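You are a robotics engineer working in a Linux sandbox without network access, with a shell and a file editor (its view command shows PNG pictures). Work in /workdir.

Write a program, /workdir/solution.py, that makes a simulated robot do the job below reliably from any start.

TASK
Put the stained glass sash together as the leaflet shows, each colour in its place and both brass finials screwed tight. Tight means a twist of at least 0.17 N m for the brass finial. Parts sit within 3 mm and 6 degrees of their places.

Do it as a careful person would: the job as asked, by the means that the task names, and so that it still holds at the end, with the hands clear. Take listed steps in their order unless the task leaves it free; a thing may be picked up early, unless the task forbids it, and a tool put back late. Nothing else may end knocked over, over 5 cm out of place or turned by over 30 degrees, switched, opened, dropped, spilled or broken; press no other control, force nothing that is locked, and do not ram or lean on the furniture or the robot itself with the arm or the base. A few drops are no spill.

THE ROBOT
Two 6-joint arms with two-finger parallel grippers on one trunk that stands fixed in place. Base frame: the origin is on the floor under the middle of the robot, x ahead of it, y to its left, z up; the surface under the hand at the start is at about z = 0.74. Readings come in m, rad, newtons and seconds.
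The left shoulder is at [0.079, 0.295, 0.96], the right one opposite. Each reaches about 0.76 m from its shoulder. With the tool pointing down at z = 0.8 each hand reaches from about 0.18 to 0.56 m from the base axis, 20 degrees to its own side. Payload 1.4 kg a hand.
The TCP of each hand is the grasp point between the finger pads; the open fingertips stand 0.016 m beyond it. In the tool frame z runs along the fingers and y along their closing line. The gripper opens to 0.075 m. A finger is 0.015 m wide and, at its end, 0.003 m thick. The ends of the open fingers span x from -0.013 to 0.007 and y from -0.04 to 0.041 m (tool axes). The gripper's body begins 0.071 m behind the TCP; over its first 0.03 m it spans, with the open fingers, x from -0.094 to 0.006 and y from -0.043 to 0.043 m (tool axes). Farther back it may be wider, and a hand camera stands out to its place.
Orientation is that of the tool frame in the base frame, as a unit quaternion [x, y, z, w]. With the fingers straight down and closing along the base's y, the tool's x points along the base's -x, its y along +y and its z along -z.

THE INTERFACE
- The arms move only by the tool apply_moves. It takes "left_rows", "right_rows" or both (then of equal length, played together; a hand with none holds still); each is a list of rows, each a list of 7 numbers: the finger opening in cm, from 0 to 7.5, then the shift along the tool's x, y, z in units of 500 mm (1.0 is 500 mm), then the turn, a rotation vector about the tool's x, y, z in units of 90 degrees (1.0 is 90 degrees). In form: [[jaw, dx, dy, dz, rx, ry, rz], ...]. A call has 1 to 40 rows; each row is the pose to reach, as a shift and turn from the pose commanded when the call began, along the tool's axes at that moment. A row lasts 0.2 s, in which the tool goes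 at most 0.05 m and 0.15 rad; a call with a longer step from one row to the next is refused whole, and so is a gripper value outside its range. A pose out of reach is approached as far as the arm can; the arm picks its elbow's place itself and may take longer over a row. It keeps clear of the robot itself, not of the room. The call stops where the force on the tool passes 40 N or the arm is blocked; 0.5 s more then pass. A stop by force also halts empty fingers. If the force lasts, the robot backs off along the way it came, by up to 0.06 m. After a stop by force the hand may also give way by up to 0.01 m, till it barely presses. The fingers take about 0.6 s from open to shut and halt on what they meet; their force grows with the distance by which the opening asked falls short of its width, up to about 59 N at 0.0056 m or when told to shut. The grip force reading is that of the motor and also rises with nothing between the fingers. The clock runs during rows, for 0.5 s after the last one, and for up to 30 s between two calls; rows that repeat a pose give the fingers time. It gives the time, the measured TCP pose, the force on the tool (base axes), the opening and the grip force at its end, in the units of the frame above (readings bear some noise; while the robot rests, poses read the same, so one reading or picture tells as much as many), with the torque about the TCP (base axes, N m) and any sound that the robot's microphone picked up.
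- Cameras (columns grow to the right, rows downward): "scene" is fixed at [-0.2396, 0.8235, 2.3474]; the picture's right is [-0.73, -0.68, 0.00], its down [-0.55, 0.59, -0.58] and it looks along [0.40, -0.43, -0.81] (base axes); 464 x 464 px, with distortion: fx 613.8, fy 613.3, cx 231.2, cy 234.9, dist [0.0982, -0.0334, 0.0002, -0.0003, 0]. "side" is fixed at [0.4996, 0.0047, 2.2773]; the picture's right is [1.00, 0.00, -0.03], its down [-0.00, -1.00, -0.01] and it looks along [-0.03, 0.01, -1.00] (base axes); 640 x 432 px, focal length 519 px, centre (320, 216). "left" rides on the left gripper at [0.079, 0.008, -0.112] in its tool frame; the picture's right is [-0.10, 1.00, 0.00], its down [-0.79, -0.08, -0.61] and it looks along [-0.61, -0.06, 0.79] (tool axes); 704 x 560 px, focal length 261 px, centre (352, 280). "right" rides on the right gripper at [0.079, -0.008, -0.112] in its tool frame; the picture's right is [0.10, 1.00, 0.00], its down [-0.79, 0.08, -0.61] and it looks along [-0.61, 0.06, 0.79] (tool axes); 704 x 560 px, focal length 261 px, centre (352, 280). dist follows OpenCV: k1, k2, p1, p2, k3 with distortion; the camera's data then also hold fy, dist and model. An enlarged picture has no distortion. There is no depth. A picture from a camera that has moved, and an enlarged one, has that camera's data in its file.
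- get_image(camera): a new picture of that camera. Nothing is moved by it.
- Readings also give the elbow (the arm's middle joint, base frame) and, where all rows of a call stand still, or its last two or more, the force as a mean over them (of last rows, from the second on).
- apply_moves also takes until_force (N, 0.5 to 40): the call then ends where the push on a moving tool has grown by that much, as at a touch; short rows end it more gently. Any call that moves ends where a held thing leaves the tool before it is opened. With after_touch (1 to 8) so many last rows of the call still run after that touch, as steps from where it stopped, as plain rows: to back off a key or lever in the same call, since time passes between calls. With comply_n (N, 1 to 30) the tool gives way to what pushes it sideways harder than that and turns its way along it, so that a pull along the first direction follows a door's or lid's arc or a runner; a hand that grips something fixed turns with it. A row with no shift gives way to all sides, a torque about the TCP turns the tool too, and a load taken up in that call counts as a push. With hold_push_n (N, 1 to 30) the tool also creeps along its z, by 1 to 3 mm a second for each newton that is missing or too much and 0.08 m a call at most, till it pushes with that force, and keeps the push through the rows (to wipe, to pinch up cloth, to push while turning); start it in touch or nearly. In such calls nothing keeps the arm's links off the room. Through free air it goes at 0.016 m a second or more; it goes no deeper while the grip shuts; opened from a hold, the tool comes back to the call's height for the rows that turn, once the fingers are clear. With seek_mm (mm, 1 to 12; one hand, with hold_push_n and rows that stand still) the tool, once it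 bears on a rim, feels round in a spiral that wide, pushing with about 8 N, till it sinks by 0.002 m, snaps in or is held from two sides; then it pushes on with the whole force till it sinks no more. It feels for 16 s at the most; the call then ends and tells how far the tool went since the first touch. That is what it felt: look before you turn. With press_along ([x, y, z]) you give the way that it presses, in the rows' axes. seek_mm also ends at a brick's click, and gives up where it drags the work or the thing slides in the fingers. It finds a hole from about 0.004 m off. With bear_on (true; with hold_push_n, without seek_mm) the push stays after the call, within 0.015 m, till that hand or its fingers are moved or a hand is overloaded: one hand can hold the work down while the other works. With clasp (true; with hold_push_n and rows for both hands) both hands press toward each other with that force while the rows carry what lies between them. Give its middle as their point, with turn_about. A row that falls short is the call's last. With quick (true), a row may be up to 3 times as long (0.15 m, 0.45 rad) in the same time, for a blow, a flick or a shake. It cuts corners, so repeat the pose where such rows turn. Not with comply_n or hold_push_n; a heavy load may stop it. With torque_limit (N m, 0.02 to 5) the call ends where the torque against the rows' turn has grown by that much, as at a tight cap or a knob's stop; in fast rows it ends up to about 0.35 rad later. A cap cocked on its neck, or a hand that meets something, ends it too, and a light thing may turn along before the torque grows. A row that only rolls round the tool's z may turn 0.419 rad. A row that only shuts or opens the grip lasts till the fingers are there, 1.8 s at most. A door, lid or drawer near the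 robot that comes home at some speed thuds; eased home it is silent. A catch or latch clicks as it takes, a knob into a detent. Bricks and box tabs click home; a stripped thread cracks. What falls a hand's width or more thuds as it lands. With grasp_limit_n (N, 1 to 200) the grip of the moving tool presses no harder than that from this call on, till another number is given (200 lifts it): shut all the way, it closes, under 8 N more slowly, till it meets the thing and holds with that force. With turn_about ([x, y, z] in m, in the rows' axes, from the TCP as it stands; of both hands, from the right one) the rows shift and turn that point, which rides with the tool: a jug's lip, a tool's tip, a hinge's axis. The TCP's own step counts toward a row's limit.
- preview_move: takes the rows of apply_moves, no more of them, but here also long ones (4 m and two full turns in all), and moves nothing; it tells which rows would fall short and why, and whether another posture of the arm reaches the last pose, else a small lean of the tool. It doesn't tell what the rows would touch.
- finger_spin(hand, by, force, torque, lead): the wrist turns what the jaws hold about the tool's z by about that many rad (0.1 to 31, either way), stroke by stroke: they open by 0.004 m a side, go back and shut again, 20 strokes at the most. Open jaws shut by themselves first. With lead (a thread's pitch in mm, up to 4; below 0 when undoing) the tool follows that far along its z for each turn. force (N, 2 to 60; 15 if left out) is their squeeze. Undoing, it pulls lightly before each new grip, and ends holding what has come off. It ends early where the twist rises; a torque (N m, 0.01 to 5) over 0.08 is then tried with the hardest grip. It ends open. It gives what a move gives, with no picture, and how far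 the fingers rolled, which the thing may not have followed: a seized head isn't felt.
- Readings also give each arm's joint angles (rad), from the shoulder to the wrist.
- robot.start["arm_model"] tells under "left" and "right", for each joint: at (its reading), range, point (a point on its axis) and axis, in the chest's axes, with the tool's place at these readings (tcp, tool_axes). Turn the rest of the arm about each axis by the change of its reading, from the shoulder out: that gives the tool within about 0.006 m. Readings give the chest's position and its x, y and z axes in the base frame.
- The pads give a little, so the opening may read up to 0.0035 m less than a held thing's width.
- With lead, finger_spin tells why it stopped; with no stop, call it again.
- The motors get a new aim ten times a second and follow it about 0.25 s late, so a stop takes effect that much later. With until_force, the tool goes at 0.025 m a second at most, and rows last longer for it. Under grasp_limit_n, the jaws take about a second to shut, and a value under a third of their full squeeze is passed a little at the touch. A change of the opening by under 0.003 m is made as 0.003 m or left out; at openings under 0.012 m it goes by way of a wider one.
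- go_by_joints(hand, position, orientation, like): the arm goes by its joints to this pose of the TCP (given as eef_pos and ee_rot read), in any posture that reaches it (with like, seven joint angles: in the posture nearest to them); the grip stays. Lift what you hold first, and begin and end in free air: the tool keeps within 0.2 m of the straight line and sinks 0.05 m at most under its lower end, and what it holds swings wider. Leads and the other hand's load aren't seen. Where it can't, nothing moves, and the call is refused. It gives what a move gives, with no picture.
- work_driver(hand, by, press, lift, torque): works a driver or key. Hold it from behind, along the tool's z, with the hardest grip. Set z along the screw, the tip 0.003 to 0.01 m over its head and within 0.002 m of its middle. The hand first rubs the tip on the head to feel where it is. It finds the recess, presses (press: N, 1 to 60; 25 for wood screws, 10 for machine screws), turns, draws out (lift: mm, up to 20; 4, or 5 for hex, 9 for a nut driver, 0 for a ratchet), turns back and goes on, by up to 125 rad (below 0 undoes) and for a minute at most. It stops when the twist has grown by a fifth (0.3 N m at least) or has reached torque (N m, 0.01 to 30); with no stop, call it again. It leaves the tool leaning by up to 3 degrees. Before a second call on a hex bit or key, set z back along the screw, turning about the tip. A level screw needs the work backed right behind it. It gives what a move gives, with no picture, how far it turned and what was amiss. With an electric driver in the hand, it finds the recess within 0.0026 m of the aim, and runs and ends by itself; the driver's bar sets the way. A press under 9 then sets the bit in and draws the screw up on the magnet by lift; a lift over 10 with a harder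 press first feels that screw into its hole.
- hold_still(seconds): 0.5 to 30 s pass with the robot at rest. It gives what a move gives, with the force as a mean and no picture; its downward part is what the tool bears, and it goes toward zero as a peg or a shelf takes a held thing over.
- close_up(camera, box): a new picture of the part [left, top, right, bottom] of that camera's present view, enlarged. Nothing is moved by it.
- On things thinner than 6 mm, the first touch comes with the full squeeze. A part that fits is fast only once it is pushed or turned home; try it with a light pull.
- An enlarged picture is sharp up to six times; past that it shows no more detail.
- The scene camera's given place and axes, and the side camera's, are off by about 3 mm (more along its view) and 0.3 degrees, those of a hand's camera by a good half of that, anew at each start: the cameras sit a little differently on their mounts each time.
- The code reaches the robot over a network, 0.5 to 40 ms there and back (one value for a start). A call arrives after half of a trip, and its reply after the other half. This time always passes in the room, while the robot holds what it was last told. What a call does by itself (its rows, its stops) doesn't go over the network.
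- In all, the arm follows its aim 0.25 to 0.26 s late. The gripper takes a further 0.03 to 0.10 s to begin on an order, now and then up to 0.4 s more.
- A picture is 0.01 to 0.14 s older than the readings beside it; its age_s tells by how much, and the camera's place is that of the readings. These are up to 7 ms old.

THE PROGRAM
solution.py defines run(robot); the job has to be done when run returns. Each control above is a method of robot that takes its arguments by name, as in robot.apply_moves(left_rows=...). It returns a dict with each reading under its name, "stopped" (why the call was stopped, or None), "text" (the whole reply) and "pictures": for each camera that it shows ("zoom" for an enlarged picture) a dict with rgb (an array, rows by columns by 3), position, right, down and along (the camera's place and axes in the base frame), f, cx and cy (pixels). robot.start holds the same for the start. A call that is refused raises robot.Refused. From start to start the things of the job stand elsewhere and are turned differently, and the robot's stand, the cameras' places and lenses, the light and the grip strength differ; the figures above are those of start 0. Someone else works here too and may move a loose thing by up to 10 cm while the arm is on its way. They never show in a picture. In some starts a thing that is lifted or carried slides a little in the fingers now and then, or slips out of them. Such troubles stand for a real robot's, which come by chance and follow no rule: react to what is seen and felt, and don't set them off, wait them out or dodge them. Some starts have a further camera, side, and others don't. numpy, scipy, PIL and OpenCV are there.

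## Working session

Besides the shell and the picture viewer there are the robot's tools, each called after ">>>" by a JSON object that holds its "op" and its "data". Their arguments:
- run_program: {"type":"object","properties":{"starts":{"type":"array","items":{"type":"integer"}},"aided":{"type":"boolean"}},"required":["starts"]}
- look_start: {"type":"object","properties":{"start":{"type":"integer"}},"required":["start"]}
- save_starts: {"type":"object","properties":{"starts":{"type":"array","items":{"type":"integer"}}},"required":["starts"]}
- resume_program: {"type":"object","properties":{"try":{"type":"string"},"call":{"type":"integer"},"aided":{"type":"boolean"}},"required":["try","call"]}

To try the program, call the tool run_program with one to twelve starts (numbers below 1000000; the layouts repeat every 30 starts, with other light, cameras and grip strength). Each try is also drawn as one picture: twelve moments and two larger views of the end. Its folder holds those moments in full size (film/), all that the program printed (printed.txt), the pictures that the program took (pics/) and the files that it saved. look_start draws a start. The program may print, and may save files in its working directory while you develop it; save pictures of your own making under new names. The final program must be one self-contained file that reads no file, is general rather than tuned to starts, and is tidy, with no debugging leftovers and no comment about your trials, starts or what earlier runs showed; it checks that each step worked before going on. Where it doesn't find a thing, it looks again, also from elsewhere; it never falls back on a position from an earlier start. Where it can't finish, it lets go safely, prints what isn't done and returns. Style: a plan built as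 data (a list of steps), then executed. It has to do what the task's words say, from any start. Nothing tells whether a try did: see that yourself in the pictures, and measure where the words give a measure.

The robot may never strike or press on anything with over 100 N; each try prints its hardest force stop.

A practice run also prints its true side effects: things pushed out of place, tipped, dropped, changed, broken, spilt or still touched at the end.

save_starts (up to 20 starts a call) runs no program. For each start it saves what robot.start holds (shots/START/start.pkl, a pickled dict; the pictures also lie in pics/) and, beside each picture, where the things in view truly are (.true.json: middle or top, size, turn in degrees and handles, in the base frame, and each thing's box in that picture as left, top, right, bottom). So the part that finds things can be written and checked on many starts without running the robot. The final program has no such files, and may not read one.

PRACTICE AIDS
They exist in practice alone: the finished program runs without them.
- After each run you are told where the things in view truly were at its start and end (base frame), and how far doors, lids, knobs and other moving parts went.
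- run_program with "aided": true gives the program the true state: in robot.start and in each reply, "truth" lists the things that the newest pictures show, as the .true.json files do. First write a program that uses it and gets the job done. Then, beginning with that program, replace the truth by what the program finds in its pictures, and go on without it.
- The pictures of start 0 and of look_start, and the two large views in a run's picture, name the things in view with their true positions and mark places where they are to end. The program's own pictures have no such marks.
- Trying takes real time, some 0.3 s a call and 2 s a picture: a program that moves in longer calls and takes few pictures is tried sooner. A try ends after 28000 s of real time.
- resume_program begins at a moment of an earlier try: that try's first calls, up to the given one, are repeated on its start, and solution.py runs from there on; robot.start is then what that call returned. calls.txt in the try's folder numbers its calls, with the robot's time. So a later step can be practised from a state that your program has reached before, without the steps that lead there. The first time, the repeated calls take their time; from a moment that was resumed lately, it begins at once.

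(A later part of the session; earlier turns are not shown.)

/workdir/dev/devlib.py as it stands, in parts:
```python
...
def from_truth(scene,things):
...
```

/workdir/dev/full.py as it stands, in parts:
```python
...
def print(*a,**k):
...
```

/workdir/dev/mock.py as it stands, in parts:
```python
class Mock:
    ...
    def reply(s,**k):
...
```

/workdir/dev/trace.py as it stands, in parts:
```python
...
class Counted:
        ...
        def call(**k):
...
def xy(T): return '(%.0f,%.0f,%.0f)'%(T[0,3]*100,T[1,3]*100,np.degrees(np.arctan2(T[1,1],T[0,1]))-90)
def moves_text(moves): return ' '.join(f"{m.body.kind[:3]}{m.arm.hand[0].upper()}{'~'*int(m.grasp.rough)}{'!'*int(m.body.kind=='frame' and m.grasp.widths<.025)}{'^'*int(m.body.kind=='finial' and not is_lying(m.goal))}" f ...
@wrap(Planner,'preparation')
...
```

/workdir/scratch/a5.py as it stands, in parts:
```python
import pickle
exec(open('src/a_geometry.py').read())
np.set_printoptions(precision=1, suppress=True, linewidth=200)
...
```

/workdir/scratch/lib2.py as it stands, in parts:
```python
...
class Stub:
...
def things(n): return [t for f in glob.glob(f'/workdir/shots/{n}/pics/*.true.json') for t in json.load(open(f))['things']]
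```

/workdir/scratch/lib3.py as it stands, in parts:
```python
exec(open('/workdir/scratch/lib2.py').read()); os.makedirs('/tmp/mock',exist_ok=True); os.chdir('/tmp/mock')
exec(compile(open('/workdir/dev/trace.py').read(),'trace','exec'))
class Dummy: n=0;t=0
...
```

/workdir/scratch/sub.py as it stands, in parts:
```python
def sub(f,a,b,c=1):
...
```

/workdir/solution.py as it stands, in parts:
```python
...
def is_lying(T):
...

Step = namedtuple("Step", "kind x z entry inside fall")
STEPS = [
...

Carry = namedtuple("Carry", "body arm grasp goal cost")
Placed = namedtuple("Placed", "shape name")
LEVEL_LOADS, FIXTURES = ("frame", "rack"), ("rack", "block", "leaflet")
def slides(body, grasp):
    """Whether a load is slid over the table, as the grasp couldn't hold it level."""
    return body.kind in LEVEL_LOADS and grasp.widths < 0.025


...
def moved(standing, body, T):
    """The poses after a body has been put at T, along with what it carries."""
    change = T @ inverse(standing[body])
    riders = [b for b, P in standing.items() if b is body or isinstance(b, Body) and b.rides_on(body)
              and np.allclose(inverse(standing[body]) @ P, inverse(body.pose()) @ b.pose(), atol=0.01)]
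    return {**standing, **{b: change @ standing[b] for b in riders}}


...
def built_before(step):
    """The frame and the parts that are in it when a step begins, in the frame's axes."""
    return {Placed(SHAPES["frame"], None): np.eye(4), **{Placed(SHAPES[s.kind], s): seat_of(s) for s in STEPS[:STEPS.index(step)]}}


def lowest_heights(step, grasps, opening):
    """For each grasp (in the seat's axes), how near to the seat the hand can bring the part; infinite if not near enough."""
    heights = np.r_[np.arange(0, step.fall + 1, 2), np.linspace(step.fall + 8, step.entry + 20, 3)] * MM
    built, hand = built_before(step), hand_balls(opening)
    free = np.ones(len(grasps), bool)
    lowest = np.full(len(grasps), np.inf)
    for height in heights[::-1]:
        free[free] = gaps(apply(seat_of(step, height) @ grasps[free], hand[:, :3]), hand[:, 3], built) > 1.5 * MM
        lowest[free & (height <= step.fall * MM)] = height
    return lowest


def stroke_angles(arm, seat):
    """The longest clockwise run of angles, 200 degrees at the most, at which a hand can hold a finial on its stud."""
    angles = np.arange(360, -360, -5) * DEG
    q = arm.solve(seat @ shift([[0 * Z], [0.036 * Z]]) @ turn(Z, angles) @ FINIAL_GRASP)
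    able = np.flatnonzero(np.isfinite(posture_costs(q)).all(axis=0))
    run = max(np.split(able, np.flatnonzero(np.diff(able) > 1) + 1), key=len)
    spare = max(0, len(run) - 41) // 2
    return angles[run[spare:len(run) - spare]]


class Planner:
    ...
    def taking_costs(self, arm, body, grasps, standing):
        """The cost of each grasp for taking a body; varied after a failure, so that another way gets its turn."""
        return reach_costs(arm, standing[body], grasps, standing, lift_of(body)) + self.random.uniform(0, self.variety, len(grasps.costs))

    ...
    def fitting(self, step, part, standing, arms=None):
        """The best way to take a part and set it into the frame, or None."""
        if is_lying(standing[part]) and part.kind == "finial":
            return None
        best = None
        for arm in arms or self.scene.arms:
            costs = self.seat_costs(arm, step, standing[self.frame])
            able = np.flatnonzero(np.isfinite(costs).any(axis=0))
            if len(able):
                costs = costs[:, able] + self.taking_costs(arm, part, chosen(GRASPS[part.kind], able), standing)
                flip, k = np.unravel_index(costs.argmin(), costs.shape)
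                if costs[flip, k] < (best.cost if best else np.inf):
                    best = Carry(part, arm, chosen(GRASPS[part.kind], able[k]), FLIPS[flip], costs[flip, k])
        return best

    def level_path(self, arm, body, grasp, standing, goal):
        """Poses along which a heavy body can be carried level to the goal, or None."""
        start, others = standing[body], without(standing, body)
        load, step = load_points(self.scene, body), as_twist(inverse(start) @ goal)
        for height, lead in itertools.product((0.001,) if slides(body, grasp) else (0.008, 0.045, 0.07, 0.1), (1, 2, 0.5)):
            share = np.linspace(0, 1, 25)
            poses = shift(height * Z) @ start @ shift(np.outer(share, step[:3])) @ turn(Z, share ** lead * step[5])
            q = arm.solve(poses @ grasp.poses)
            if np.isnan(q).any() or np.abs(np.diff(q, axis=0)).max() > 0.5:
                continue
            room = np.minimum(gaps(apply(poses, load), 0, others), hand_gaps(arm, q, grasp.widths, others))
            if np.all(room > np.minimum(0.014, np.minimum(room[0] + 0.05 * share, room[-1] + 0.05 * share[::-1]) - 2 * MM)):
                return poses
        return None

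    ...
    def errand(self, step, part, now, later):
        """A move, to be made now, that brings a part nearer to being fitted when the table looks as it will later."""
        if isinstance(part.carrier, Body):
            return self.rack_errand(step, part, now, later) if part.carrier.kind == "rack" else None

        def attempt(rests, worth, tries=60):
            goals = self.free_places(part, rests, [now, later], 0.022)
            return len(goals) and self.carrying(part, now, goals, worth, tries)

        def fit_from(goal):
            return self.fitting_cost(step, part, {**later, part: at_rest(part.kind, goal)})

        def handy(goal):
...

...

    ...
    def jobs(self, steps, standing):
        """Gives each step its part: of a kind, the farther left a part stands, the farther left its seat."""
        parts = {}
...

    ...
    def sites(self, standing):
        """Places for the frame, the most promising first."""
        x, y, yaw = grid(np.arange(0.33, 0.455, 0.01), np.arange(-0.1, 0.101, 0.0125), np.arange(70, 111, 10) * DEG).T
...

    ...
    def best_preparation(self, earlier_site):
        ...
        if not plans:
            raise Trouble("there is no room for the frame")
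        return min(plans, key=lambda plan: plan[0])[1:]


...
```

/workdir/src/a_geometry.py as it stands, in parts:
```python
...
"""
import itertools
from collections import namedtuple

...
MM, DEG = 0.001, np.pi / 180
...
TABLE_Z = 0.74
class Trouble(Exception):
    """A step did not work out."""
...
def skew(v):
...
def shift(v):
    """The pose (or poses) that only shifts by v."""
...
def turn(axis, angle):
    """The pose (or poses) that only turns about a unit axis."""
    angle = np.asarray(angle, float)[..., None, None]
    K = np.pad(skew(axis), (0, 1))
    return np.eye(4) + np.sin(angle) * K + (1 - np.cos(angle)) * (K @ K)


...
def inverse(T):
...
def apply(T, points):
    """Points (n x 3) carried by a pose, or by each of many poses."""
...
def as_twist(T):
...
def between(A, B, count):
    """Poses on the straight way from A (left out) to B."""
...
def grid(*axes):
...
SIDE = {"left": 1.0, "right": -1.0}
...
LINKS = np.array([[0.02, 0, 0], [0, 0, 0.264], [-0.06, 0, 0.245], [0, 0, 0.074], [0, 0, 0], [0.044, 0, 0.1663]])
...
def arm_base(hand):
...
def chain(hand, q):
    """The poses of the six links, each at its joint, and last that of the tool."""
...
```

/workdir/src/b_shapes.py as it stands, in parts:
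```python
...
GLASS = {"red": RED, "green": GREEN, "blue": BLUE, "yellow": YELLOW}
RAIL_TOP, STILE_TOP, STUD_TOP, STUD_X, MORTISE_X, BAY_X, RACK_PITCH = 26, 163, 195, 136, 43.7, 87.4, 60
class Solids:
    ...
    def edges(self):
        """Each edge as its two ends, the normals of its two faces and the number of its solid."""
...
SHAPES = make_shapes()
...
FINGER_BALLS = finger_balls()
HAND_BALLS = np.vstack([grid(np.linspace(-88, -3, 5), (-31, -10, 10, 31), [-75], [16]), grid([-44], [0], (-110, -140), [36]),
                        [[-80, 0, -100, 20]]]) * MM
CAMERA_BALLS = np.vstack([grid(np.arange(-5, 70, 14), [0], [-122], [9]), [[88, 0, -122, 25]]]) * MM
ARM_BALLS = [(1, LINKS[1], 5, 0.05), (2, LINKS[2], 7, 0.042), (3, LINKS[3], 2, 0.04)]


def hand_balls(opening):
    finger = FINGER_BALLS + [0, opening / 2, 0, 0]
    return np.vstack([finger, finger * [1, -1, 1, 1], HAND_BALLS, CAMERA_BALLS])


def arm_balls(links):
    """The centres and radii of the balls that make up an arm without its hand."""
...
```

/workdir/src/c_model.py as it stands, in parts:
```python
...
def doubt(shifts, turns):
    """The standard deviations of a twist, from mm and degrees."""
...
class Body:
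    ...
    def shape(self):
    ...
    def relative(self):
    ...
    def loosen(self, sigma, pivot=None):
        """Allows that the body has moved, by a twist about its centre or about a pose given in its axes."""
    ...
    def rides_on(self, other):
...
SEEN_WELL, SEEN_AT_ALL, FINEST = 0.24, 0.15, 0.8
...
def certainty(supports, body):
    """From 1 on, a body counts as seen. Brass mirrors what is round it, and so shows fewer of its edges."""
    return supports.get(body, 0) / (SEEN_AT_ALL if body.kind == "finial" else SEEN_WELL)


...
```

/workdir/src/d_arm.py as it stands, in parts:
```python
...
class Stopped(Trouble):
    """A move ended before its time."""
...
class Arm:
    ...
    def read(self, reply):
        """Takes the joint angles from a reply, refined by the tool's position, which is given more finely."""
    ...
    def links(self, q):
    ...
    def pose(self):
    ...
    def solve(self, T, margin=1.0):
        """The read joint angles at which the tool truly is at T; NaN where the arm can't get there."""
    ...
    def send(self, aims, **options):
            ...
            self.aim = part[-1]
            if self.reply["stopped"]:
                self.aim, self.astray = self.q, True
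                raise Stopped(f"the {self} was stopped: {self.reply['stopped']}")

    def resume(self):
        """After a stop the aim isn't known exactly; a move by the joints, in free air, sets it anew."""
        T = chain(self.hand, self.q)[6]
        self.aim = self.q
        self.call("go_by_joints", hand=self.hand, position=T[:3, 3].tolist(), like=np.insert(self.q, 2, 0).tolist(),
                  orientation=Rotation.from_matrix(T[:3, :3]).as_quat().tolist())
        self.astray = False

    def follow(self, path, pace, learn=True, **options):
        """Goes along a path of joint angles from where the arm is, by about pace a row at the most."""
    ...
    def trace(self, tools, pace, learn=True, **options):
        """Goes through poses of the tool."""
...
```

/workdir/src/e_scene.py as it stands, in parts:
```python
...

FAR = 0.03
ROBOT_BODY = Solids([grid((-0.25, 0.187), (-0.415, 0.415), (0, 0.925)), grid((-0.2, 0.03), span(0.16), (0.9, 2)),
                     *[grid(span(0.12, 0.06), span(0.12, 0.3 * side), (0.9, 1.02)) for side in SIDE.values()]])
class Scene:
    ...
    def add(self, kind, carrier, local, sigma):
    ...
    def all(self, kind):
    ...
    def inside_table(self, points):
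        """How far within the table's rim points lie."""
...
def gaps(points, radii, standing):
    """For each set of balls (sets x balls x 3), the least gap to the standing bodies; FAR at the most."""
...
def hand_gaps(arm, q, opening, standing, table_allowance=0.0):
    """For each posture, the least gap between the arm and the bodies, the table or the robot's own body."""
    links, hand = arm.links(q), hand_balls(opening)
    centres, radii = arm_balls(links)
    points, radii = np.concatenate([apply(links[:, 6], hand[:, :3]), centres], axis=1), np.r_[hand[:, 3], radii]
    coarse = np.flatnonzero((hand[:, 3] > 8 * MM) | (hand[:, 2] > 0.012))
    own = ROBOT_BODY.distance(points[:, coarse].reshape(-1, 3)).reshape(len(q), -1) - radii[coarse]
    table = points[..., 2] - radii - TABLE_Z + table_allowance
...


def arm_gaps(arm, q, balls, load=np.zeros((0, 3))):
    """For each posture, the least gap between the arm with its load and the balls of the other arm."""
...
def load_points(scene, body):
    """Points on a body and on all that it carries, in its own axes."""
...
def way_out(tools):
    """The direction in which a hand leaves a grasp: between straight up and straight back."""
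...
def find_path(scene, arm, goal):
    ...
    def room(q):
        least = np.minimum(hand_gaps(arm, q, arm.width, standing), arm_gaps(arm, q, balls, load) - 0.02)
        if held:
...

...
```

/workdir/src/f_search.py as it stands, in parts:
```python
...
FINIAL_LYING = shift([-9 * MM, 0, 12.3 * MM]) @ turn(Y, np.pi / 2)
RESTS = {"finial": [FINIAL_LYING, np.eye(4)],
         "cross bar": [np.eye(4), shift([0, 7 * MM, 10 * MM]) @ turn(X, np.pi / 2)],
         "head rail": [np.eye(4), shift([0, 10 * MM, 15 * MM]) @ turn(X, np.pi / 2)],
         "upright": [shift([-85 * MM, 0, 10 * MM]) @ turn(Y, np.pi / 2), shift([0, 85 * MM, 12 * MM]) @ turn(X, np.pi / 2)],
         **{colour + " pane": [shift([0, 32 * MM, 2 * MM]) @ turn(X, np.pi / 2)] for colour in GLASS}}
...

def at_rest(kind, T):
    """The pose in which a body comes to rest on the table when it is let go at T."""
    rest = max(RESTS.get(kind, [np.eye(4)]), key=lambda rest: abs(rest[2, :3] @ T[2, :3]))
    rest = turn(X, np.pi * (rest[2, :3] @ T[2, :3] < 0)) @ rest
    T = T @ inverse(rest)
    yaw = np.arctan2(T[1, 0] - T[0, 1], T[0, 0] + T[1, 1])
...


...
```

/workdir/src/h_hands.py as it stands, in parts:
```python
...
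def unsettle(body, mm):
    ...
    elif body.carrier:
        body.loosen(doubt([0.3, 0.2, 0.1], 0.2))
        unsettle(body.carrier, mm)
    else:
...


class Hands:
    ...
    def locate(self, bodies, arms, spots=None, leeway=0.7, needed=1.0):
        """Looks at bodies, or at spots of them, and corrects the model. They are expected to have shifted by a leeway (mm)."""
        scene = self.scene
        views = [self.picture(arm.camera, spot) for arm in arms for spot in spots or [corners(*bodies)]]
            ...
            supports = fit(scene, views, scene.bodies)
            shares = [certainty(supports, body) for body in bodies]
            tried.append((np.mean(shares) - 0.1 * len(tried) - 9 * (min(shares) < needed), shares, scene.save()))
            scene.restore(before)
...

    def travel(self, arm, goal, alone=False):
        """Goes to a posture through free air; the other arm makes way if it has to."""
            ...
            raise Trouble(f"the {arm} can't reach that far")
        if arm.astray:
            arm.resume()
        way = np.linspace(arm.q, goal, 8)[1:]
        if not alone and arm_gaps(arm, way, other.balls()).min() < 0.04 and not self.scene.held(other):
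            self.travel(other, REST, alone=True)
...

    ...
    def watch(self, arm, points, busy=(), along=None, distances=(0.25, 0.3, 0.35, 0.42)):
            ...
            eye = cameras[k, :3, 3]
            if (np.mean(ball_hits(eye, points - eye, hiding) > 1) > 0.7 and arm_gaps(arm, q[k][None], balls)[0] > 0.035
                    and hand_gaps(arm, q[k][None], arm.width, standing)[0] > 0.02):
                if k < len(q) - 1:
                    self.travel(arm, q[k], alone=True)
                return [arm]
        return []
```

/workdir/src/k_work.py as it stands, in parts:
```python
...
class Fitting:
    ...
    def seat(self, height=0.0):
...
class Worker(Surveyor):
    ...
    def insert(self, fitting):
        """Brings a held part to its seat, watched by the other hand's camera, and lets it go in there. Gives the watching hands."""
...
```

```bash
cd /workdir; cp -r src /workdir/scratch/src_v1; cat > /tmp/e.py <<'E'
exec(open('/workdir/scratch/sub.py').read())
sub('src/a_geometry.py','''    K = np.pad(skew(axis), (0, 1))
''','''    K = np.zeros((4, 4))
    K[:3, :3] = skew(axis)
''')
sub('src/b_shapes.py','''def hand_balls(opening):
    finger = FINGER_BALLS + [0, opening / 2, 0, 0]
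    return np.vstack([finger, finger * [1, -1, 1, 1], HAND_BALLS, CAMERA_BALLS])
''','''SHUT_HAND = np.vstack([FINGER_BALLS, FINGER_BALLS * [1, -1, 1, 1], HAND_BALLS, CAMERA_BALLS])
SPREAD = np.outer(np.sign(SHUT_HAND[:, 1]) * (np.arange(len(SHUT_HAND)) < 2 * len(FINGER_BALLS)), [0, 0.5, 0, 0])


def hand_balls(opening):
    """The balls of a hand in the tool's axes, for one opening or for many."""
    return SHUT_HAND + np.multiply.outer(opening, SPREAD)
''')
sub('src/b_shapes.py','''(3, LINKS[3], 2, 0.04)]


SHUT''','''(3, LINKS[3], 2, 0.04)]
SHUT''')
sub('src/e_scene.py','''    links, hand = arm.links(q), hand_balls(opening)
    centres, radii = arm_balls(links)
    points, radii = np.concatenate([apply(links[:, 6], hand[:, :3]), centres], axis=1), np.r_[hand[:, 3], radii]
    coarse = np.flatnonzero((hand[:, 3] > 8 * MM) | (hand[:, 2] > 0.012))
''','''    links = arm.links(q)
    centres, radii = arm_balls(links)
    points, radii = np.concatenate([apply(links[:, 6], hand_balls(opening)[..., :3]), centres], axis=1), np.r_[SHUT_HAND[:, 3], radii]
    coarse = np.flatnonzero((SHUT_HAND[:, 3] > 8 * MM) | (SHUT_HAND[:, 2] > 0.012))
''')
sub('src/e_scene.py','FAR = 0.03\n','FAR, ARMS_APART = 0.03, 0.065\n')
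sub('src/e_scene.py','arm_gaps(arm, q, balls, load) - 0.02)','arm_gaps(arm, q, balls, load) - ARMS_APART + 0.012)')
sub('src/d_arm.py','''            if self.reply["stopped"]:
                self.aim, self.astray = self.q, True
                raise Stopped(f"the {self} was stopped: {self.reply['stopped']}")
''','''            if self.reply["stopped"] or "out of reach" in self.reply["text"]:
                self.aim, self.astray = self.q, True
                raise Stopped(f"the {self} was stopped: {self.reply['stopped'] or 'out of reach'}")
''')
sub('src/d_arm.py','''        self.aim = self.q
        self.call("go_by_joints", hand=self.hand, position=T[:3, 3].tolist(), like=np.insert(self.q, 2, 0).tolist(),
                  orientation=Rotation.from_matrix(T[:3, :3]).as_quat().tolist())
        self.astray = False
''','''        aim = self.q
        with contextlib.suppress(Trouble):
            self.call("go_by_joints", hand=self.hand, position=T[:3, 3].tolist(), like=np.insert(self.q, 2, 0).tolist(),
                      orientation=Rotation.from_matrix(T[:3, :3]).as_quat().tolist())
            self.aim, self.astray = aim, False
''')
sub('src/a_geometry.py','import itertools\n','import contextlib\nimport itertools\n')
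sub('src/c_model.py','''body.kind == "finial" else SEEN_WELL)''','''body.kind == "finial" and body.carrier else SEEN_WELL)''')
sub('src/c_model.py','Brass mirrors what is round it, and so shows fewer of its edges.','Brass mirrors the wood and the fingers near it, and so shows fewer edges there.')
sub('src/h_hands.py','''        body.loosen(doubt([0.3, 0.2, 0.1], 0.2))
''','''        body.loosen(doubt([0.3, 0.2, 0.1], 0.2) * max(1, mm))
''')
sub('src/h_hands.py','''            shares = [certainty(supports, body) for body in bodies]
''','''            shares = [certainty(supports, body) if body in supports or body is bodies[0] else 2.1 for body in bodies]
''')
sub('src/h_hands.py','''"""Looks at bodies, or at spots of them, and corrects the model. They are expected to have shifted by a leeway (mm)."""''',
'''"""Looks at bodies, or at spots of them, and corrects the model. They are expected to have shifted by a leeway (mm).
        The first body has to be seen; the others may lie out of sight."""''')
sub('src/h_hands.py','''.min() < 0.04 and not''','''.min() < ARMS_APART + 0.045 and not''')
sub('src/h_hands.py','''        if arm.astray:
            arm.resume()
''','''        if np.abs(goal - arm.q).max() < 0.02:
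            return
        if arm.astray:
            arm.resume()
''')
sub('src/h_hands.py','balls)[0] > 0.035','balls)[0] > ARMS_APART + 0.005')
sub('src/h_hands.py','''                if k < len(q) - 1:
                    self.travel(arm, q[k], alone=True)
''','''                self.travel(arm, q[k], alone=True)
''')
E
python /tmp/e.py
cat > src/g_grasps.py <<'E'


# ---------------------------------------------------------------------------------------------------------------------
# Grasps: poses of the tool in a part's axes. A rough grasp isn't square to the part; it serves only to fetch it nearer.

Grasps = namedtuple("Grasps", "poses points widths openings costs rough")
FINGERTIP, PADS = np.array([1.5, 0, 16]) * MM, np.zeros(3)
MASSES = {"frame": 0.38, "rail": 0.11, "upright": 0.04, "finial": 0.07, "bar": 0.01, "pane": 0.05}


def grasp_family(width, points, tilts, yaws=(0, 180), leans=(0,), best_tilt=0, by=FINGERTIP, cost=0.0, rough_opening=None,
                 axes=np.eye(4)):
    """Grasps that bring the tool's point 'by' to one of the points (mm); a tilt turns the fingers away from the camera."""
    angles = grid(yaws, tilts, leans)
    point, (yaw, tilt, lean) = np.repeat(points, len(angles), axis=0), np.tile(angles.T, len(points))
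    poses = shift(point * MM) @ turn(Z, yaw * DEG) @ turn(X, lean * DEG) @ turn(Y, np.pi - tilt * DEG) @ shift(-by)
    each = np.ones(len(poses))
    return Grasps(inverse(axes) @ poses, apply(inverse(axes), point * MM), width * MM * each, (rough_opening or width + 16) * MM * each,
                  cost + ((tilt - best_tilt) / 45) ** 2 + (lean / 12) ** 2, each * bool(rough_opening) > 0)


def joined(*families):
    return Grasps(*map(np.concatenate, zip(*families)))


def chosen(grasps, which):
    return Grasps(*(field[which] for field in grasps))


def askew(angle):
    return angle, -angle, 180 + angle, 180 - angle


def make_grasps():
    stiles, shaft, tilts = grid((-134.5, 134.5), [0], (70, 105, 140)), grid([0], [0], (75, 95, 115, 135)), np.arange(-30, 51, 5)
    pane = grasp_family(4, grid(np.arange(-24, 25, 3), [0], [54]), np.arange(-15, 31, 5), best_tilt=10)
    slots, lying = (-RACK_PITCH, 0, RACK_PITCH), dict(by=FINGERTIP / 2, axes=FINIAL_LYING)
    return {
        "upright": joined(grasp_family(24, shaft, np.arange(-55, 56, 10), best_tilt=25, by=PADS),
                          grasp_family(20, shaft, np.arange(-55, 56, 10), (90, 270), best_tilt=25, by=PADS, cost=0.1)),
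        "cross bar": joined(grasp_family(20, grid(np.arange(-18, 19, 6), [0], [7.5]), tilts, best_tilt=10),
                            grasp_family(20, [[0, 0, 7.5]], tilts[2::2], leans=(-17, -9, 9, 17), cost=1, rough_opening=33),
                            grasp_family(20, [[0, 0, 7.5]], tilts[6::2], askew(20), (-9, 0, 9), cost=2, rough_opening=46),
                            grasp_family(20, [[0, 0, 7]], tilts[6::2], askew(40), cost=4, rough_opening=66)),
        "head rail": grasp_family(30, grid(np.arange(-90, 91, 15), [0], [6]), np.arange(-20, 41, 10)),
        "finial": joined(grasp_family(24, [[0, 0, 4]], [0], np.arange(0, 360, 30)),
                         grasp_family(24, [[0, 0, 9]], (-20, 20, 30, 40), np.arange(0, 360, 30), by=FINGERTIP / 2),
                         grasp_family(24, [[-1.5, 0, 15]], tilts, **lying),
                         grasp_family(24, [[-1.5, 0, 15]], tilts, askew(15), cost=1, rough_opening=44, **lying),
                         grasp_family(24, [[-1.5, 0, 15]], tilts, askew(30), cost=2, rough_opening=46, **lying),
                         grasp_family(32, [[7, 0, 15]], tilts, (90, 270) + askew(75), cost=3, rough_opening=52, **lying)),
        "frame": joined(grasp_family(40, grid(np.arange(-30, 31, 15), [0], [13]), np.arange(-10, 31, 10)),
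                        grasp_family(27, stiles, np.arange(-10, 71, 10), (90, 270), best_tilt=30, by=PADS, cost=0.5),
                        grasp_family(24, stiles, np.arange(0, 71, 10), best_tilt=30, by=PADS, cost=3)),
        "rack": grasp_family(19.8, grid((-20, 0, 20), slots, [11]), np.arange(-20, 31, 10), leans=(-8, -4, 0, 4, 8)),
        "hooked pane": grasp_family(16, grid([0], slots, [56]), (0, 10), leans=(-30, -22, -14, 14, 22, 30), rough_opening=34),
        **{name + " pane": pane for name in GLASS}}


GRASPS = make_grasps()
FINIAL_GRASP = GRASPS["finial"].poses[0]


def posture_costs(q):
    """Grows near the ends of the joints; infinite for postures out of reach."""
    tight = np.maximum(0, [0.75 - q[..., 2], 4 * (q[..., 3] - 1.42), np.abs(q[..., 5]) - 1.75])
    return np.nan_to_num(2 * tight.sum(axis=0), nan=np.inf, posinf=np.inf)


def reach_costs(arm, T, grasps, standing, lift, costs, enough):
    """Adds to each grasp's cost that of taking or leaving a body at T, and of lifting it from there. The cheapest grasps are
    checked till enough of them are found free; the cost of all others is infinite."""
    tools, checked = T @ grasps.poses, np.full(len(costs), np.inf)
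    able = np.flatnonzero(np.isfinite(costs) & (tools[:, 2, 2] < -0.3))
    out = way_out(tools[able])
    q = arm.solve(shift(np.array([0 * out, 0.02 * out, 0.045 * out, 0 * out + lift * Z])) @ tools[able])
    costs = costs[able] + posture_costs(q).max(axis=0)
    order = np.argsort(costs)[:np.isfinite(costs).sum()]
    for k in np.split(order, range(enough, len(order), 30)):
        for postures in (q[:1], q[1:]):
            if len(k):
                openings = np.tile(grasps.openings[able[k]], len(postures))
                gap = hand_gaps(arm, postures[:, k].reshape(-1, 6), openings, standing, 2 * MM).reshape(-1, len(k)).min(axis=0)
                costs[k] += 150 * np.maximum(0, 6 * MM - gap)
                k = k[gap > 2.5 * MM]
        checked[able[k]] = costs[k]
        if np.isfinite(checked).sum() >= enough:
            break
    return checked
E
cat > src/i_plan.py <<'E'


# ---------------------------------------------------------------------------------------------------------------------
# The steps of the leaflet. A part's seat lies at x along the frame and z above the table. The other numbers are heights
# over the seat: at 'entry' the part first meets the frame, at 'inside' it can't catch on anything any more, and from
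# 'fall' on it may be let go, where the wedge-shaped fingers can't follow it down between the uprights. All in mm.
# A finial's seat is the start of its thread.

Step = namedtuple("Step", "kind x z entry inside fall")
RAIL_SURFACE, THREAD = STILE_TOP + 20, 5.8
STEPS = [
    *[Step("upright", x, 9, 17, 9, 0) for x in (-MORTISE_X, MORTISE_X)],
    *[Step(colour + " pane", x, 26, 137, 129, 48) for colour, x in (("blue", BAY_X), ("red", 0), ("blue", -BAY_X))],
    *[Step("cross bar", x, 86.7, 76.3, 68, 30) for x in (-BAY_X, 0, BAY_X)],
    *[Step(colour + " pane", x, 97.4, 65.6, 58, 0) for colour, x in (("yellow", BAY_X), ("green", 0), ("yellow", -BAY_X))],
    Step("head rail", 0, STILE_TOP, 32, 3.5, 0),
    *[Step("finial", x, RAIL_SURFACE + THREAD, 6.2, 2.7, 0) for x in (-STUD_X, STUD_X)],
]


def seat_of(step, height=0.0):
    return shift([step.x * MM, 0, step.z * MM + height])


def twists_of(kind):
    """The turns about the upright axis that leave a part as it is."""
    return turn(Z, np.arange(0, 360, 15 if kind == "finial" else 180) * DEG)


# ---------------------------------------------------------------------------------------------------------------------
# Planning, on tables of poses: which hand takes a part and how, and what has to be moved first to bring it in reach.

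Carry = namedtuple("Carry", "body arm grasp goal cost")
Placed = namedtuple("Placed", "shape name")
LEVEL_LOADS, FIXTURES = ("frame", "rack"), ("rack", "block", "leaflet")


def slides(body, grasp):
    """Whether a load is slid over the table, as the grasp couldn't hold it level."""
    return body.kind in LEVEL_LOADS and grasp.widths < 0.025


def lift_of(body):
    return 0.024 if isinstance(body.carrier, Body) else 0.008


def moved(standing, body, T):
    """The poses after a body has been put at T, along with what it carries."""
    change = T @ inverse(standing[body])
    riders = [b for b, P in standing.items() if b is body or isinstance(b, Body) and b.rides_on(body)
              and np.allclose(inverse(standing[body]) @ P, inverse(body.pose()) @ b.pose(), atol=0.01)]
    return {**standing, **{b: change @ standing[b] for b in riders}}


def without(standing, body):
    return {b: T for b, T in standing.items() if not (isinstance(b, Body) and b.rides_on(body))}


def built_before(step):
    """The frame and the parts that are in it when a step begins, in the frame's axes."""
    return {Placed(SHAPES["frame"], None): np.eye(4), **{Placed(SHAPES[s.kind], s): seat_of(s) for s in STEPS[:STEPS.index(step)]}}


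def lowest_heights(step, grasps, opening):
    """For each grasp (in the seat's axes), how near to the seat the hand can bring the part; infinite if not near enough."""
    heights = np.r_[np.arange(0, step.fall + 1, 2), np.linspace(step.fall + 8, step.entry + 20, 3)] * MM
    built, hand = built_before(step), hand_balls(opening)
    free = np.ones(len(grasps), bool)
    lowest = np.full(len(grasps), np.inf)
    for height in heights[::-1]:
        free[free] = gaps(apply(seat_of(step, height) @ grasps[free], hand[:, :3]), hand[:, 3], built) > 1.5 * MM
        lowest[free & (height <= step.fall * MM)] = height
    return lowest


def stroke_angles(arm, seat):
    """The longest clockwise run of angles, 200 degrees at the most, at which a hand can hold a finial on its stud."""
    angles = np.arange(360, -360, -5) * DEG
    q = arm.solve(seat @ shift([[-THREAD * MM * Z], [0.03 * Z]]) @ turn(Z, angles) @ FINIAL_GRASP)
    able = np.flatnonzero(np.isfinite(posture_costs(q)).all(axis=0))
    run = max(np.split(able, np.flatnonzero(np.diff(able) > 1) + 1), key=len)
    spare = max(0, len(run) - 41) // 2
    return angles[run[spare:len(run) - spare]]


class Planner:
    def __init__(self, scene, frame):
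        self.scene, self.frame, self.falls, self.seats, self.site = scene, frame, {}, {}, np.eye(4)
        self.random, self.variety = np.random.default_rng(0), 0.0

    def taking_costs(self, arm, body, grasps, standing, costs, enough):
        """The cost of each grasp for taking a body; varied after a failure, so that another way gets its turn."""
        costs = costs + self.random.uniform(0, self.variety, len(costs))
        return reach_costs(arm, standing[body], grasps, standing, lift_of(body), costs, enough)

    def seat_costs(self, arm, step, site):
        """The cost of each twist and grasp of the part for setting it into the frame at that site."""
        grasps = GRASPS[step.kind]
        poses, square = twists_of(step.kind)[:, None] @ grasps.poses, ~grasps.rough
        if step not in self.falls:
            self.falls[step] = np.full(poses.shape[:2], np.inf)
            falls = lowest_heights(step, poses[:, square].reshape(-1, 4, 4), grasps.widths[square].max() + 4 * MM)
            self.falls[step][:, square] = falls.reshape(len(poses), -1)
        if not np.array_equal(site, self.site):
            self.site, self.seats = site, {}
        if (arm, step) not in self.seats:
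            liking = {"head rail": 15 * np.abs(grasps.points[:, 0]), "upright": 8 * grasps.points[:, 2], "finial": grasps.poses[:, 2, 2] + 1}
            costs = grasps.costs + liking.get(step.kind, 0) + 80 * self.falls[step]
            able = np.isfinite(costs)
            heights = np.array([self.falls[step][able], np.full(able.sum(), (step.entry + 22) * MM)])
            q = arm.solve(site @ shift(heights[..., None] * Z) @ seat_of(step) @ poses[able], margin=1.3)
            costs[able] += posture_costs(q).max(axis=0) + 0.1 * np.nan_to_num(np.abs(q[0, :, 4] - np.pi / 2))
            self.seats[arm, step] = costs
        return self.seats[arm, step]

    def fitting(self, step, part, standing):
        """The best way to take a part and set it into the frame, or None."""
        site, grasps, twists, ways = standing[self.frame], GRASPS[part.kind], twists_of(part.kind), []
        for arm in self.scene.arms:
            costs = self.seat_costs(arm, step, site)
            least = costs.min(axis=0)
            costs = costs + self.taking_costs(arm, part, grasps, standing, least, 4) - np.where(np.isfinite(least), least, 0)
            twist, k = np.unravel_index(np.argsort(costs, axis=None)[:min(16, np.isfinite(costs).sum())], costs.shape)
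            if len(k):
                q = arm.solve(site @ seat_of(step, step.entry * MM) @ twists[twist] @ grasps.poses[k], margin=0)
                free = hand_gaps(arm, q, grasps.widths[k], without(standing, part)) > 0
                ways += [Carry(part, arm, chosen(grasps, j), twists[i], costs[i, j]) for i, j in zip(twist[free], k[free])]
        return min(ways, key=lambda way: way.cost, default=None)

    def level_path(self, arm, body, grasp, standing, goal):
        """Poses along which a heavy body can be carried level to the goal, or None."""
        start, others = standing[body], without(standing, body)
        load, step, share = load_points(self.scene, body), as_twist(inverse(start) @ goal), np.linspace(0, 1, 25)
        leads = (1, 2, 0.5) if abs(step[5]) > 0.3 else (1,)
        for height, lead in itertools.product((0.001,) if slides(body, grasp) else (0.008, 0.045, 0.07, 0.1), leads):
            poses = shift(height * Z) @ start @ shift(np.outer(share, step[:3])) @ turn(Z, share ** lead * step[5])
            q = arm.solve(poses @ grasp.poses)
            if np.isnan(q).any() or np.abs(np.diff(q, axis=0)).max() > 0.5:
                continue
            room = np.minimum(gaps(apply(poses, load), 0, others), hand_gaps(arm, q, grasp.widths, others, 0.02))
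            if np.all(room > np.minimum(0.012, np.minimum(room[0] + 0.03 * share, room[-1] + 0.03 * share[::-1]) - 3 * MM)):
                return poses
        return None

    def carrying(self, body, standing, goals, worth=lambda goal: 0, grasps=None, enough=1):
        """The best way to carry a body to one of the first few goals that will do; worth(goal) is the cost of leaving it there."""
        grasps, takes, found = grasps or GRASPS[body.kind], [], []
        for arm in self.scene.arms:
            costs = self.taking_costs(arm, body, grasps, standing, grasps.costs, 40)
            able = np.flatnonzero(np.isfinite(costs))
            if len(able) and len(goals):
                q = arm.solve(goals[:, None] @ grasps.poses[able[::1 + len(able) * len(goals) // 8000]])
                takes.append((arm, costs, np.isfinite(posture_costs(q)).any(axis=1)))
        for k in np.flatnonzero(np.any([reach for _, _, reach in takes] or [[False]], axis=0))[:50]:
            after, ways = moved(standing, body, goals[k]), []
            for arm, costs, reach in takes:
                total = reach_costs(arm, goals[k], grasps, after, 0.02, costs, 6) if reach[k] else []
                ways += [Carry(body, arm, chosen(grasps, j), goals[k], total[j]) for j in np.flatnonzero(np.isfinite(total))]
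            further = worth(goals[k]) if ways else np.inf
            for way in sorted(ways, key=lambda way: way.cost)[:8] if np.isfinite(further) else []:
                if body.kind not in LEVEL_LOADS or self.level_path(way.arm, body, way.grasp, standing, way.goal) is not None:
                    found.append(way._replace(cost=way.cost + further))
                    break
            if len(found) >= enough:
                break
        return min(found, key=lambda way: way.cost, default=None)

    def free_places(self, body, rest, worlds):
        """Poses on the table that keep clear of everything in each of these worlds; the handier ones first."""
        spots = grid(np.arange(0.24, 0.62, 0.02), np.arange(-0.56, 0.57, 0.02), [TABLE_Z])
        goals = (shift(spots) @ turn(Z, self.random.uniform(0, 2 * np.pi, (4, len(spots))))).reshape(-1, 4, 4) @ rest
        points = apply(goals, body.shape.skin[::1 + len(body.shape.skin) // 30])
        goals[:, 2, 3] += TABLE_Z - points[..., 2].min(axis=1)
        points[..., 2] = TABLE_Z + 4 * MM
        room = np.min([gaps(points, 0.02, without(world, body)) + 0.02 for world in worlds], axis=0)
        reach = np.min([np.abs(np.linalg.norm(goals[:, :2, 3] - arm_base(hand)[:2], axis=1) - 0.37) for hand in SIDE], axis=0)
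        costs = 4 * reach - 20 * room + np.abs(goals[:, 1, 3]) + self.random.uniform(0, 0.4, len(goals))
        usable = np.flatnonzero((room > 0.022) & (self.scene.inside_table(points).min(axis=1) > 0.03))
        return goals[usable[np.argsort(costs[usable])]]

    def errand(self, step, part, now, later, reserved):
        """A move, to be made now, that brings a part nearer to being fitted when the table looks as it will later."""
        def fitted_from(goal):
            way = self.fitting(step, part, {**later, part: goal})
            return way.cost if way else np.inf

        def taken_from(goal):
            return min(self.taking_costs(arm, part, grasps, {**now, part: goal}, np.where(grasps.rough, np.inf, grasps.costs), 2).min()
                       for arm in fitters)

        grasps = GRASPS[part.kind]
        fitters = [arm for arm in self.scene.arms if np.isfinite(self.seat_costs(arm, step, later[self.frame])).any()]
        rest = rest_of(part.kind, now[part]) if part.kind == "finial" else np.eye(4)
        goals = self.free_places(part, rest, [now, {**later, **reserved}])
        near = [np.linalg.norm(goals[:, :2, 3] - arm_base(arm.hand)[:2], axis=1) < 0.53 for arm in fitters]
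        move = self.carrying(part, now, goals[np.any(near, axis=0)], fitted_from, enough=3)
        if not move:
            goals = self.free_places(part, rest, [now])
            near = [np.linalg.norm(goals[:, :2, 3] - arm_base(arm.hand)[:2], axis=1) < 0.53 for arm in fitters]
            move = self.carrying(part, now, goals[np.any(near, axis=0)], taken_from, enough=3)
        return move

    def station(self, rack, jobs, standing):
        """The nearest place for a rack from which its panes can be fitted with ease, or else the first few of them."""
        nearer, aside, yaw = grid(np.arange(0, 0.22, 0.01), np.arange(-0.09, 0.091, 0.015), (-0.25, 0, 0.25)).T
        order = np.argsort(np.hypot(nearer, 1.3 * aside) + 0.1 * np.abs(yaw))
        goals = (shift(np.column_stack([-nearer, aside, 0 * yaw])) @ standing[rack] @ turn(Z, yaw))[order]
        points = apply(goals, rack.shape.skin[::4])
        goals = goals[(gaps(points, 0, without(standing, rack)) > 0.015) & (self.scene.inside_table(points).min(axis=1) > 0.02)]
        easy = []
        for step, pane in jobs:
            able = {arm: np.isfinite(self.seat_costs(arm, step, standing[self.frame])).any(axis=0) for arm in self.scene.arms}
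            easy.append(np.any([(posture_costs(arm.solve(goals[:, None] @ pane.relative() @ GRASPS[pane.kind].poses[k][::1 + k.sum() // 20]))
                                 < 0.1).any(axis=1) for arm, k in able.items()], axis=0))
        for count in range(len(jobs), 0, -1):
            for goal in goals[np.all(easy[:count], axis=0)][:60:2]:
                if all(self.fitting(step, pane, moved(standing, rack, goal)) for step, pane in jobs[:count]):
                    return goal
        return None

    def sliding(self, rack, standing, goals):
        """A way to slide a rack to one of the goals; where its cleats are out of reach, to draw it nearer by the top of a pane."""
        hooks, T = GRASPS["hooked pane"], standing[rack]
        hooks = chosen(hooks, gaps(apply(T, hooks.points)[:, None], 0, standing) < 0)
        nearer = T @ shift(np.outer((0.07, 0.055, 0.04), -np.sign(T[0, 1]) * Y))
        nearer = nearer[gaps(apply(nearer, rack.shape.skin), 0, without(standing, rack)) > 0.01]
        far = goals[0, 0, 3] < T[0, 3] - 0.04
        return self.carrying(rack, standing, goals) or far and self.carrying(rack, standing, nearer, grasps=hooks)

    def jobs(self, steps, standing):
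        """Gives each step its part: of a kind, the farther left a part stands, the farther left its seat."""
        parts = {}
        for kind in {step.kind for step in steps}:
            loose = sorted((body for body in self.scene.all(kind) if body.carrier is not self.frame), key=lambda b: standing[b][1, 3])
            parts.update(zip(sorted((step for step in steps if step.kind == kind), key=lambda step: step.x), loose))
        return [(step, parts[step]) for step in steps]

    def targets(self, site, jobs, now):
        """Where the frame and the racks have to go, as far as they aren't there, and the room to be kept free for that."""
        targets, reserved = {}, {}
        fixed = {body: T for body, T in moved(now, self.frame, site).items() if body.kind in FIXTURES + ("frame",) or body.carrier}
        if site is not now[self.frame]:
            targets[self.frame] = reserved[Placed(self.frame.shape, 0)] = site
        for rack in self.scene.all("rack"):
            panes = [(step, pane) for step, pane in jobs if pane.carrier is rack]
            goal = None if all(self.fitting(step, pane, fixed) for step, pane in panes) else self.station(rack, panes, fixed)
            if goal is not None:
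                targets[rack] = goal
                reserved.update({Placed(rack.shape, (rack, k)): T for k, T in enumerate(between(now[rack], goal, 3))})
        return targets, reserved

    def heavy_move(self, body, goal, now):
        if body is not self.frame:
            return self.sliding(body, now, goal[None])
        is_empty = not any(other.carrier is body for other in self.scene.bodies)
        return self.carrying(body, now, goal @ twists_of("frame")[:1 + is_empty], enough=2)

    def preparation(self, site, jobs, now):
        """The moves that make room, bring the parts in reach and the frame to the site, and how many steps are left in doubt."""
        (targets, reserved), moves, stuck = self.targets(site, jobs, now), [], set()
        while True:
            later, move, blocked = dict(now), None, []
            for body, goal in targets.items():
                later = moved(later, body, goal)
            for step, part in jobs:
                in_the_way = not part.carrier and gaps(apply(now[part], part.shape.skin)[None], 0, reserved)[0] < 0.014
                if part not in stuck and (in_the_way or not self.fitting(step, part, later)):
                    move = not part.carrier and sum(m.body is part for m in moves) < 3 and self.errand(step, part, now, later, reserved)
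                    if move:
                        break
                    stuck.add(part)
                blocked += [part] * bool(in_the_way)
                later[part] = site @ seat_of(step)
            for body, goal in reversed(targets.items()):
                if not move and gaps(apply(goal, body.shape.skin)[None], 0, without(now, body))[0] > 8 * MM:
                    move = self.heavy_move(body, goal, now)
            if not move or len(moves) > 16:
                return moves, len(jobs) if self.frame in targets else len(stuck) + 2 * len(targets)
            if move.body in targets and not (move.grasp.rough and move.body.kind == "rack"):
                targets.pop(move.body)
                reserved = {key: T for key, T in reserved.items() if key.name not in ((move.body, 0), (move.body, 1), (move.body, 2))}
            if move.body.kind in LEVEL_LOADS or blocked:
                stuck = set()
            moves.append(move)
            now = moved(now, move.body, site if move.body is self.frame else move.goal)

    def sites(self, standing):
        """Places for the frame, the most promising first."""
        x, y, yaw = grid(np.arange(0.33, 0.455, 0.01), np.arange(-0.1, 0.101, 0.0125), np.arange(70, 111, 10) * DEG).T
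        sites = shift(np.column_stack([x, y, 0 * x + TABLE_Z])) @ turn(Z, yaw)
        points = apply(sites, self.frame.shape.skin[self.frame.shape.skin[:, 2] < 0.01][::2])
        costs = 12 * np.abs(x - 0.37) + 6 * np.abs(y) + 1.5 * np.abs(yaw - np.pi / 2)
        costs[self.scene.inside_table(points).min(axis=1) < 0.02] = np.inf
        for body, T in without(standing, self.frame).items():
            if body.carrier is None:
                room = gaps(points, 0.02, {body: T}) + 0.02
                costs += np.where(room < 0.012, np.inf, 30 * (0.05 - room)) if body.kind in FIXTURES else 0.4 * (room < 0.012) + 0.3 * (room < 0.035)
        tried = np.zeros((0, 3))
        for k in np.argsort(costs)[:np.isfinite(costs).sum()]:
            if np.all(np.linalg.norm((tried - [x[k], y[k], yaw[k]]) * [1, 1, 0.12], axis=1) > 0.024):
                tried = np.vstack([tried, [x[k], y[k], yaw[k]]])
                yield sites[k]

    def serves(self, site, steps):
        """Whether the seats of these steps are in reach with the frame at that site, and the finials can be turned there."""
        arms = self.scene.arms
        return (all(any(len(stroke_angles(arm, site @ seat_of(step))) > 15 for arm in arms) for step in STEPS[-2:])
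                and all(any(np.isfinite(self.seat_costs(arm, step, site)).any() for arm in arms) for step in steps))

    def best_preparation(self, steps, earlier_site):
        """A site for the frame, and the moves that make everything ready for these steps there."""
        now, plans = self.scene.poses(), []
        sites = (site for site in itertools.chain([now[self.frame], earlier_site], self.sites(now)) if self.serves(site, steps))
        for site in itertools.islice(sites, 8):
            moves, doubtful = self.preparation(site, self.jobs(steps, now), now)
            plans.append((doubtful, site, moves))
            if not doubtful:
                break
        if not plans:
            raise Trouble("there is no room for the frame")
        return min(plans, key=lambda plan: plan[0])[1:]
E
cat > /tmp/e.py <<'E'
exec(open('/workdir/scratch/sub.py').read())
sub('src/f_search.py','''def at_rest(kind, T):
    """The pose in which a body comes to rest on the table when it is let go at T."""
    rest = max(RESTS.get(kind, [np.eye(4)]), key=lambda rest: abs(rest[2, :3] @ T[2, :3]))
    rest = turn(X, np.pi * (rest[2, :3] @ T[2, :3] < 0)) @ rest
''','''def rest_of(kind, T):
    """The way of lying or standing that is nearest to a pose."""
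    rest = max(RESTS.get(kind, [np.eye(4)]), key=lambda rest: abs(rest[2, :3] @ T[2, :3]))
    return turn(X, np.pi * (rest[2, :3] @ T[2, :3] < 0)) @ rest


def at_rest(kind, T):
    """The pose in which a body comes to rest on the table when it is let go at T."""
    rest = rest_of(kind, T)
''')
sub('dev/trace.py',"""{'^'*int(m.body.kind=='finial' and not is_lying(m.goal))}""","")
E
python /tmp/e.py
cat > scratch/p1.py <<'E'
exec(open('/workdir/scratch/lib3.py').read())
falls={}
def log(*a): print(s,*a,flush=True)
for s in map(int,sys.argv[1:]):
    sc=Scene(Stub(s)); from_truth(sc,things(s)); P=Planner(sc,sc.all('frame')[0]); P.falls=falls
    P.best_preparation(STEPS,np.eye(4))
E
export OMP_NUM_THREADS=1; (timeout 500 python scratch/p1.py $(seq 0 14) > /tmp/p1a.txt 2>&1 &); timeout 500 python scratch/p1.py $(seq 15 29) > /tmp/p1b.txt 2>&1; sleep 5; cat /tmp/p1a.txt /tmp/p1b.txt
```

```text
0 site (35,-5,90) bad 0 2s croR heaR finL racL fraR
1 site (33,2,90) bad 14 1s croL heaR
1 site (36,2,90) bad 14 2s croL heaR finR
1 site (36,2,70) bad 0 2s croR croL heaL finR fraL
2 site (34,1,70) bad 0 2s croR heaL finR finL fraL
3 site (37,1,90) bad 1 2s croR heaR fraR
3 site (37,2,80) bad 1 2s croR heaR fraR
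3 site (37,2,-260) bad 1 2s croR heaR fraL
3 site (34,1,90) bad 1 1s croR heaR fraL
3 site (40,1,90) bad 1 2s croR heaR fraR
3 site (37,4,90) bad 1 2s croR heaR fraL
3 site (37,-0,-260) bad 1 2s croR heaR fraL
3 site (37,-0,80) bad 1 2s croR heaR fraR
4 site (38,4,90) bad 0 2s croR finL racL fraL croL~
5 site (33,2,80) bad 0 1s croL~ heaR racL fraL
6 site (35,1,90) bad 14 1s croL~ heaR finR
6 site (38,1,90) bad 0 2s croR croL~ heaL finR racL fraL!
7 site (34,-0,-250) bad 0 1s croL finR fraR
8 site (37,-4,90) bad 0 2s croL~ heaL finR~ fraR
9 site (38,-0,90) bad 14 2s croL croR~ heaR finL~ racR
9 site (37,-1,-260) bad 14 2s croR croR~ heaR finL~ racR
9 site (38,2,90) bad 0 2s croR croR~ heaR finL~ racR fraL
10 site (33,-0,90) bad 14 2s croL croL finL~
10 site (33,2,90) bad 14 2s croL croR finL~
10 site (33,-3,90) bad 14 2s croL croL finL~
10 site (33,-5,90) bad 14 2s croL croL finL~
10 site (33,-8,90) bad 14 2s croL croL finL~
10 site (34,-6,80) bad 14 2s croL croL finL~
10 site (37,-6,90) bad 2 2s croL croL heaR finL~ fraL!
10 site (33,1,80) bad 14 2s croL croL finL~
11 site (38,-0,90) bad 0 3s croR~ croL finR~ finL racL fraR croR~
12 site (33,10,90) bad 14 1s croL
12 site (33,6,90) bad 14 1s heaR finL~
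12 site (36,7,90) bad 0 2s croR heaR finR fraL!
13 site (40,-0,90) bad 1 2s croR croL racL~ racL fraL
13 site (37,-0,-260) bad 1 3s croR croL heaL racL~ racL fraR
13 site (37,-1,90) bad 1 3s croR croL heaL racL~ racL fraL
13 site (38,2,90) bad 1 3s croR croL finR racL~ racL fraL
13 site (37,-0,80) bad 1 3s croR croL heaR racL~ racL fraL
15 site (36,-8,90) bad 1 3s heaR finL racL racR fraR!
15 site (37,-1,80) bad 1 3s croL heaR finL racL racR fraR
15 site (36,-5,90) bad 1 3s heaR finL racL racR fraR!
15 site (33,-8,90) bad 14 2s heaR finL racL racR
15 site (35,-0,90) bad 14 3s croL heaR finL racL racR
15 site (36,-3,90) bad 1 3s croL heaR finL racL racR fraR!
15 site (39,-3,90) bad 1 3s croR croR heaL finL racL racR fraL
15 site (35,-9,-260) bad 14 2s heaR finL racL racR
16 site (39,-4,90) bad 0 2s croL~ heaL finR racL fraL
17 site (33,1,80) bad 0 2s croL heaR fraL finL~
18 site (38,4,90) bad 0 1s croR finL racL fraL
19 site (37,4,90) bad 0 2s croR heaL finL~ racL fraL
20 site (36,-6,90) bad 0 3s croR heaR finL racL racR finR~ fraR!
21 site (38,-0,90) bad 0 2s croR croL croL~ finL~ fraL
22 site (37,-3,90) bad 0 2s croR croL~ heaR finR racL fraR
23 site (39,-4,90) bad 0 2s croR~ croR finR~ finL~ fraR
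24 site (37,-3,90) bad 0 2s croR~ croL~ heaL finR fraL
25 site (33,-0,90) bad 0 2s croL croR heaR finR finL fraL
26 site (38,-4,90) bad 3 3s croR~ heaR finL finR racR fraR
26 site (39,-5,-260) bad 3 3s croR~ heaL finL~ finL racR fraR
26 site (35,-4,90) bad 3 3s croR~ heaL finR finL racR fraR
26 site (36,-3,-260) bad 3 3s croR~ heaL finL finL racR fraR
26 site (35,-6,90) bad 3 3s croR~ heaL finR finL racR fraR
26 site (36,-0,-250) bad 3 3s croR~ heaL finR finR racR fraR
26 site (36,-5,-260) bad 3 3s croR~ heaL finL finL racR fraR
26 site (37,-8,-260) bad 3 3s croR~ heaL finR finL racR fraR
27 site (33,-0,90) bad 0 2s croR heaR finR~ finL fraL
28 site (37,6,90) bad 0 2s croL croL heaR finL racL fraL
29 site (38,-0,90) bad 0 1s croR croL heaR fraL
```

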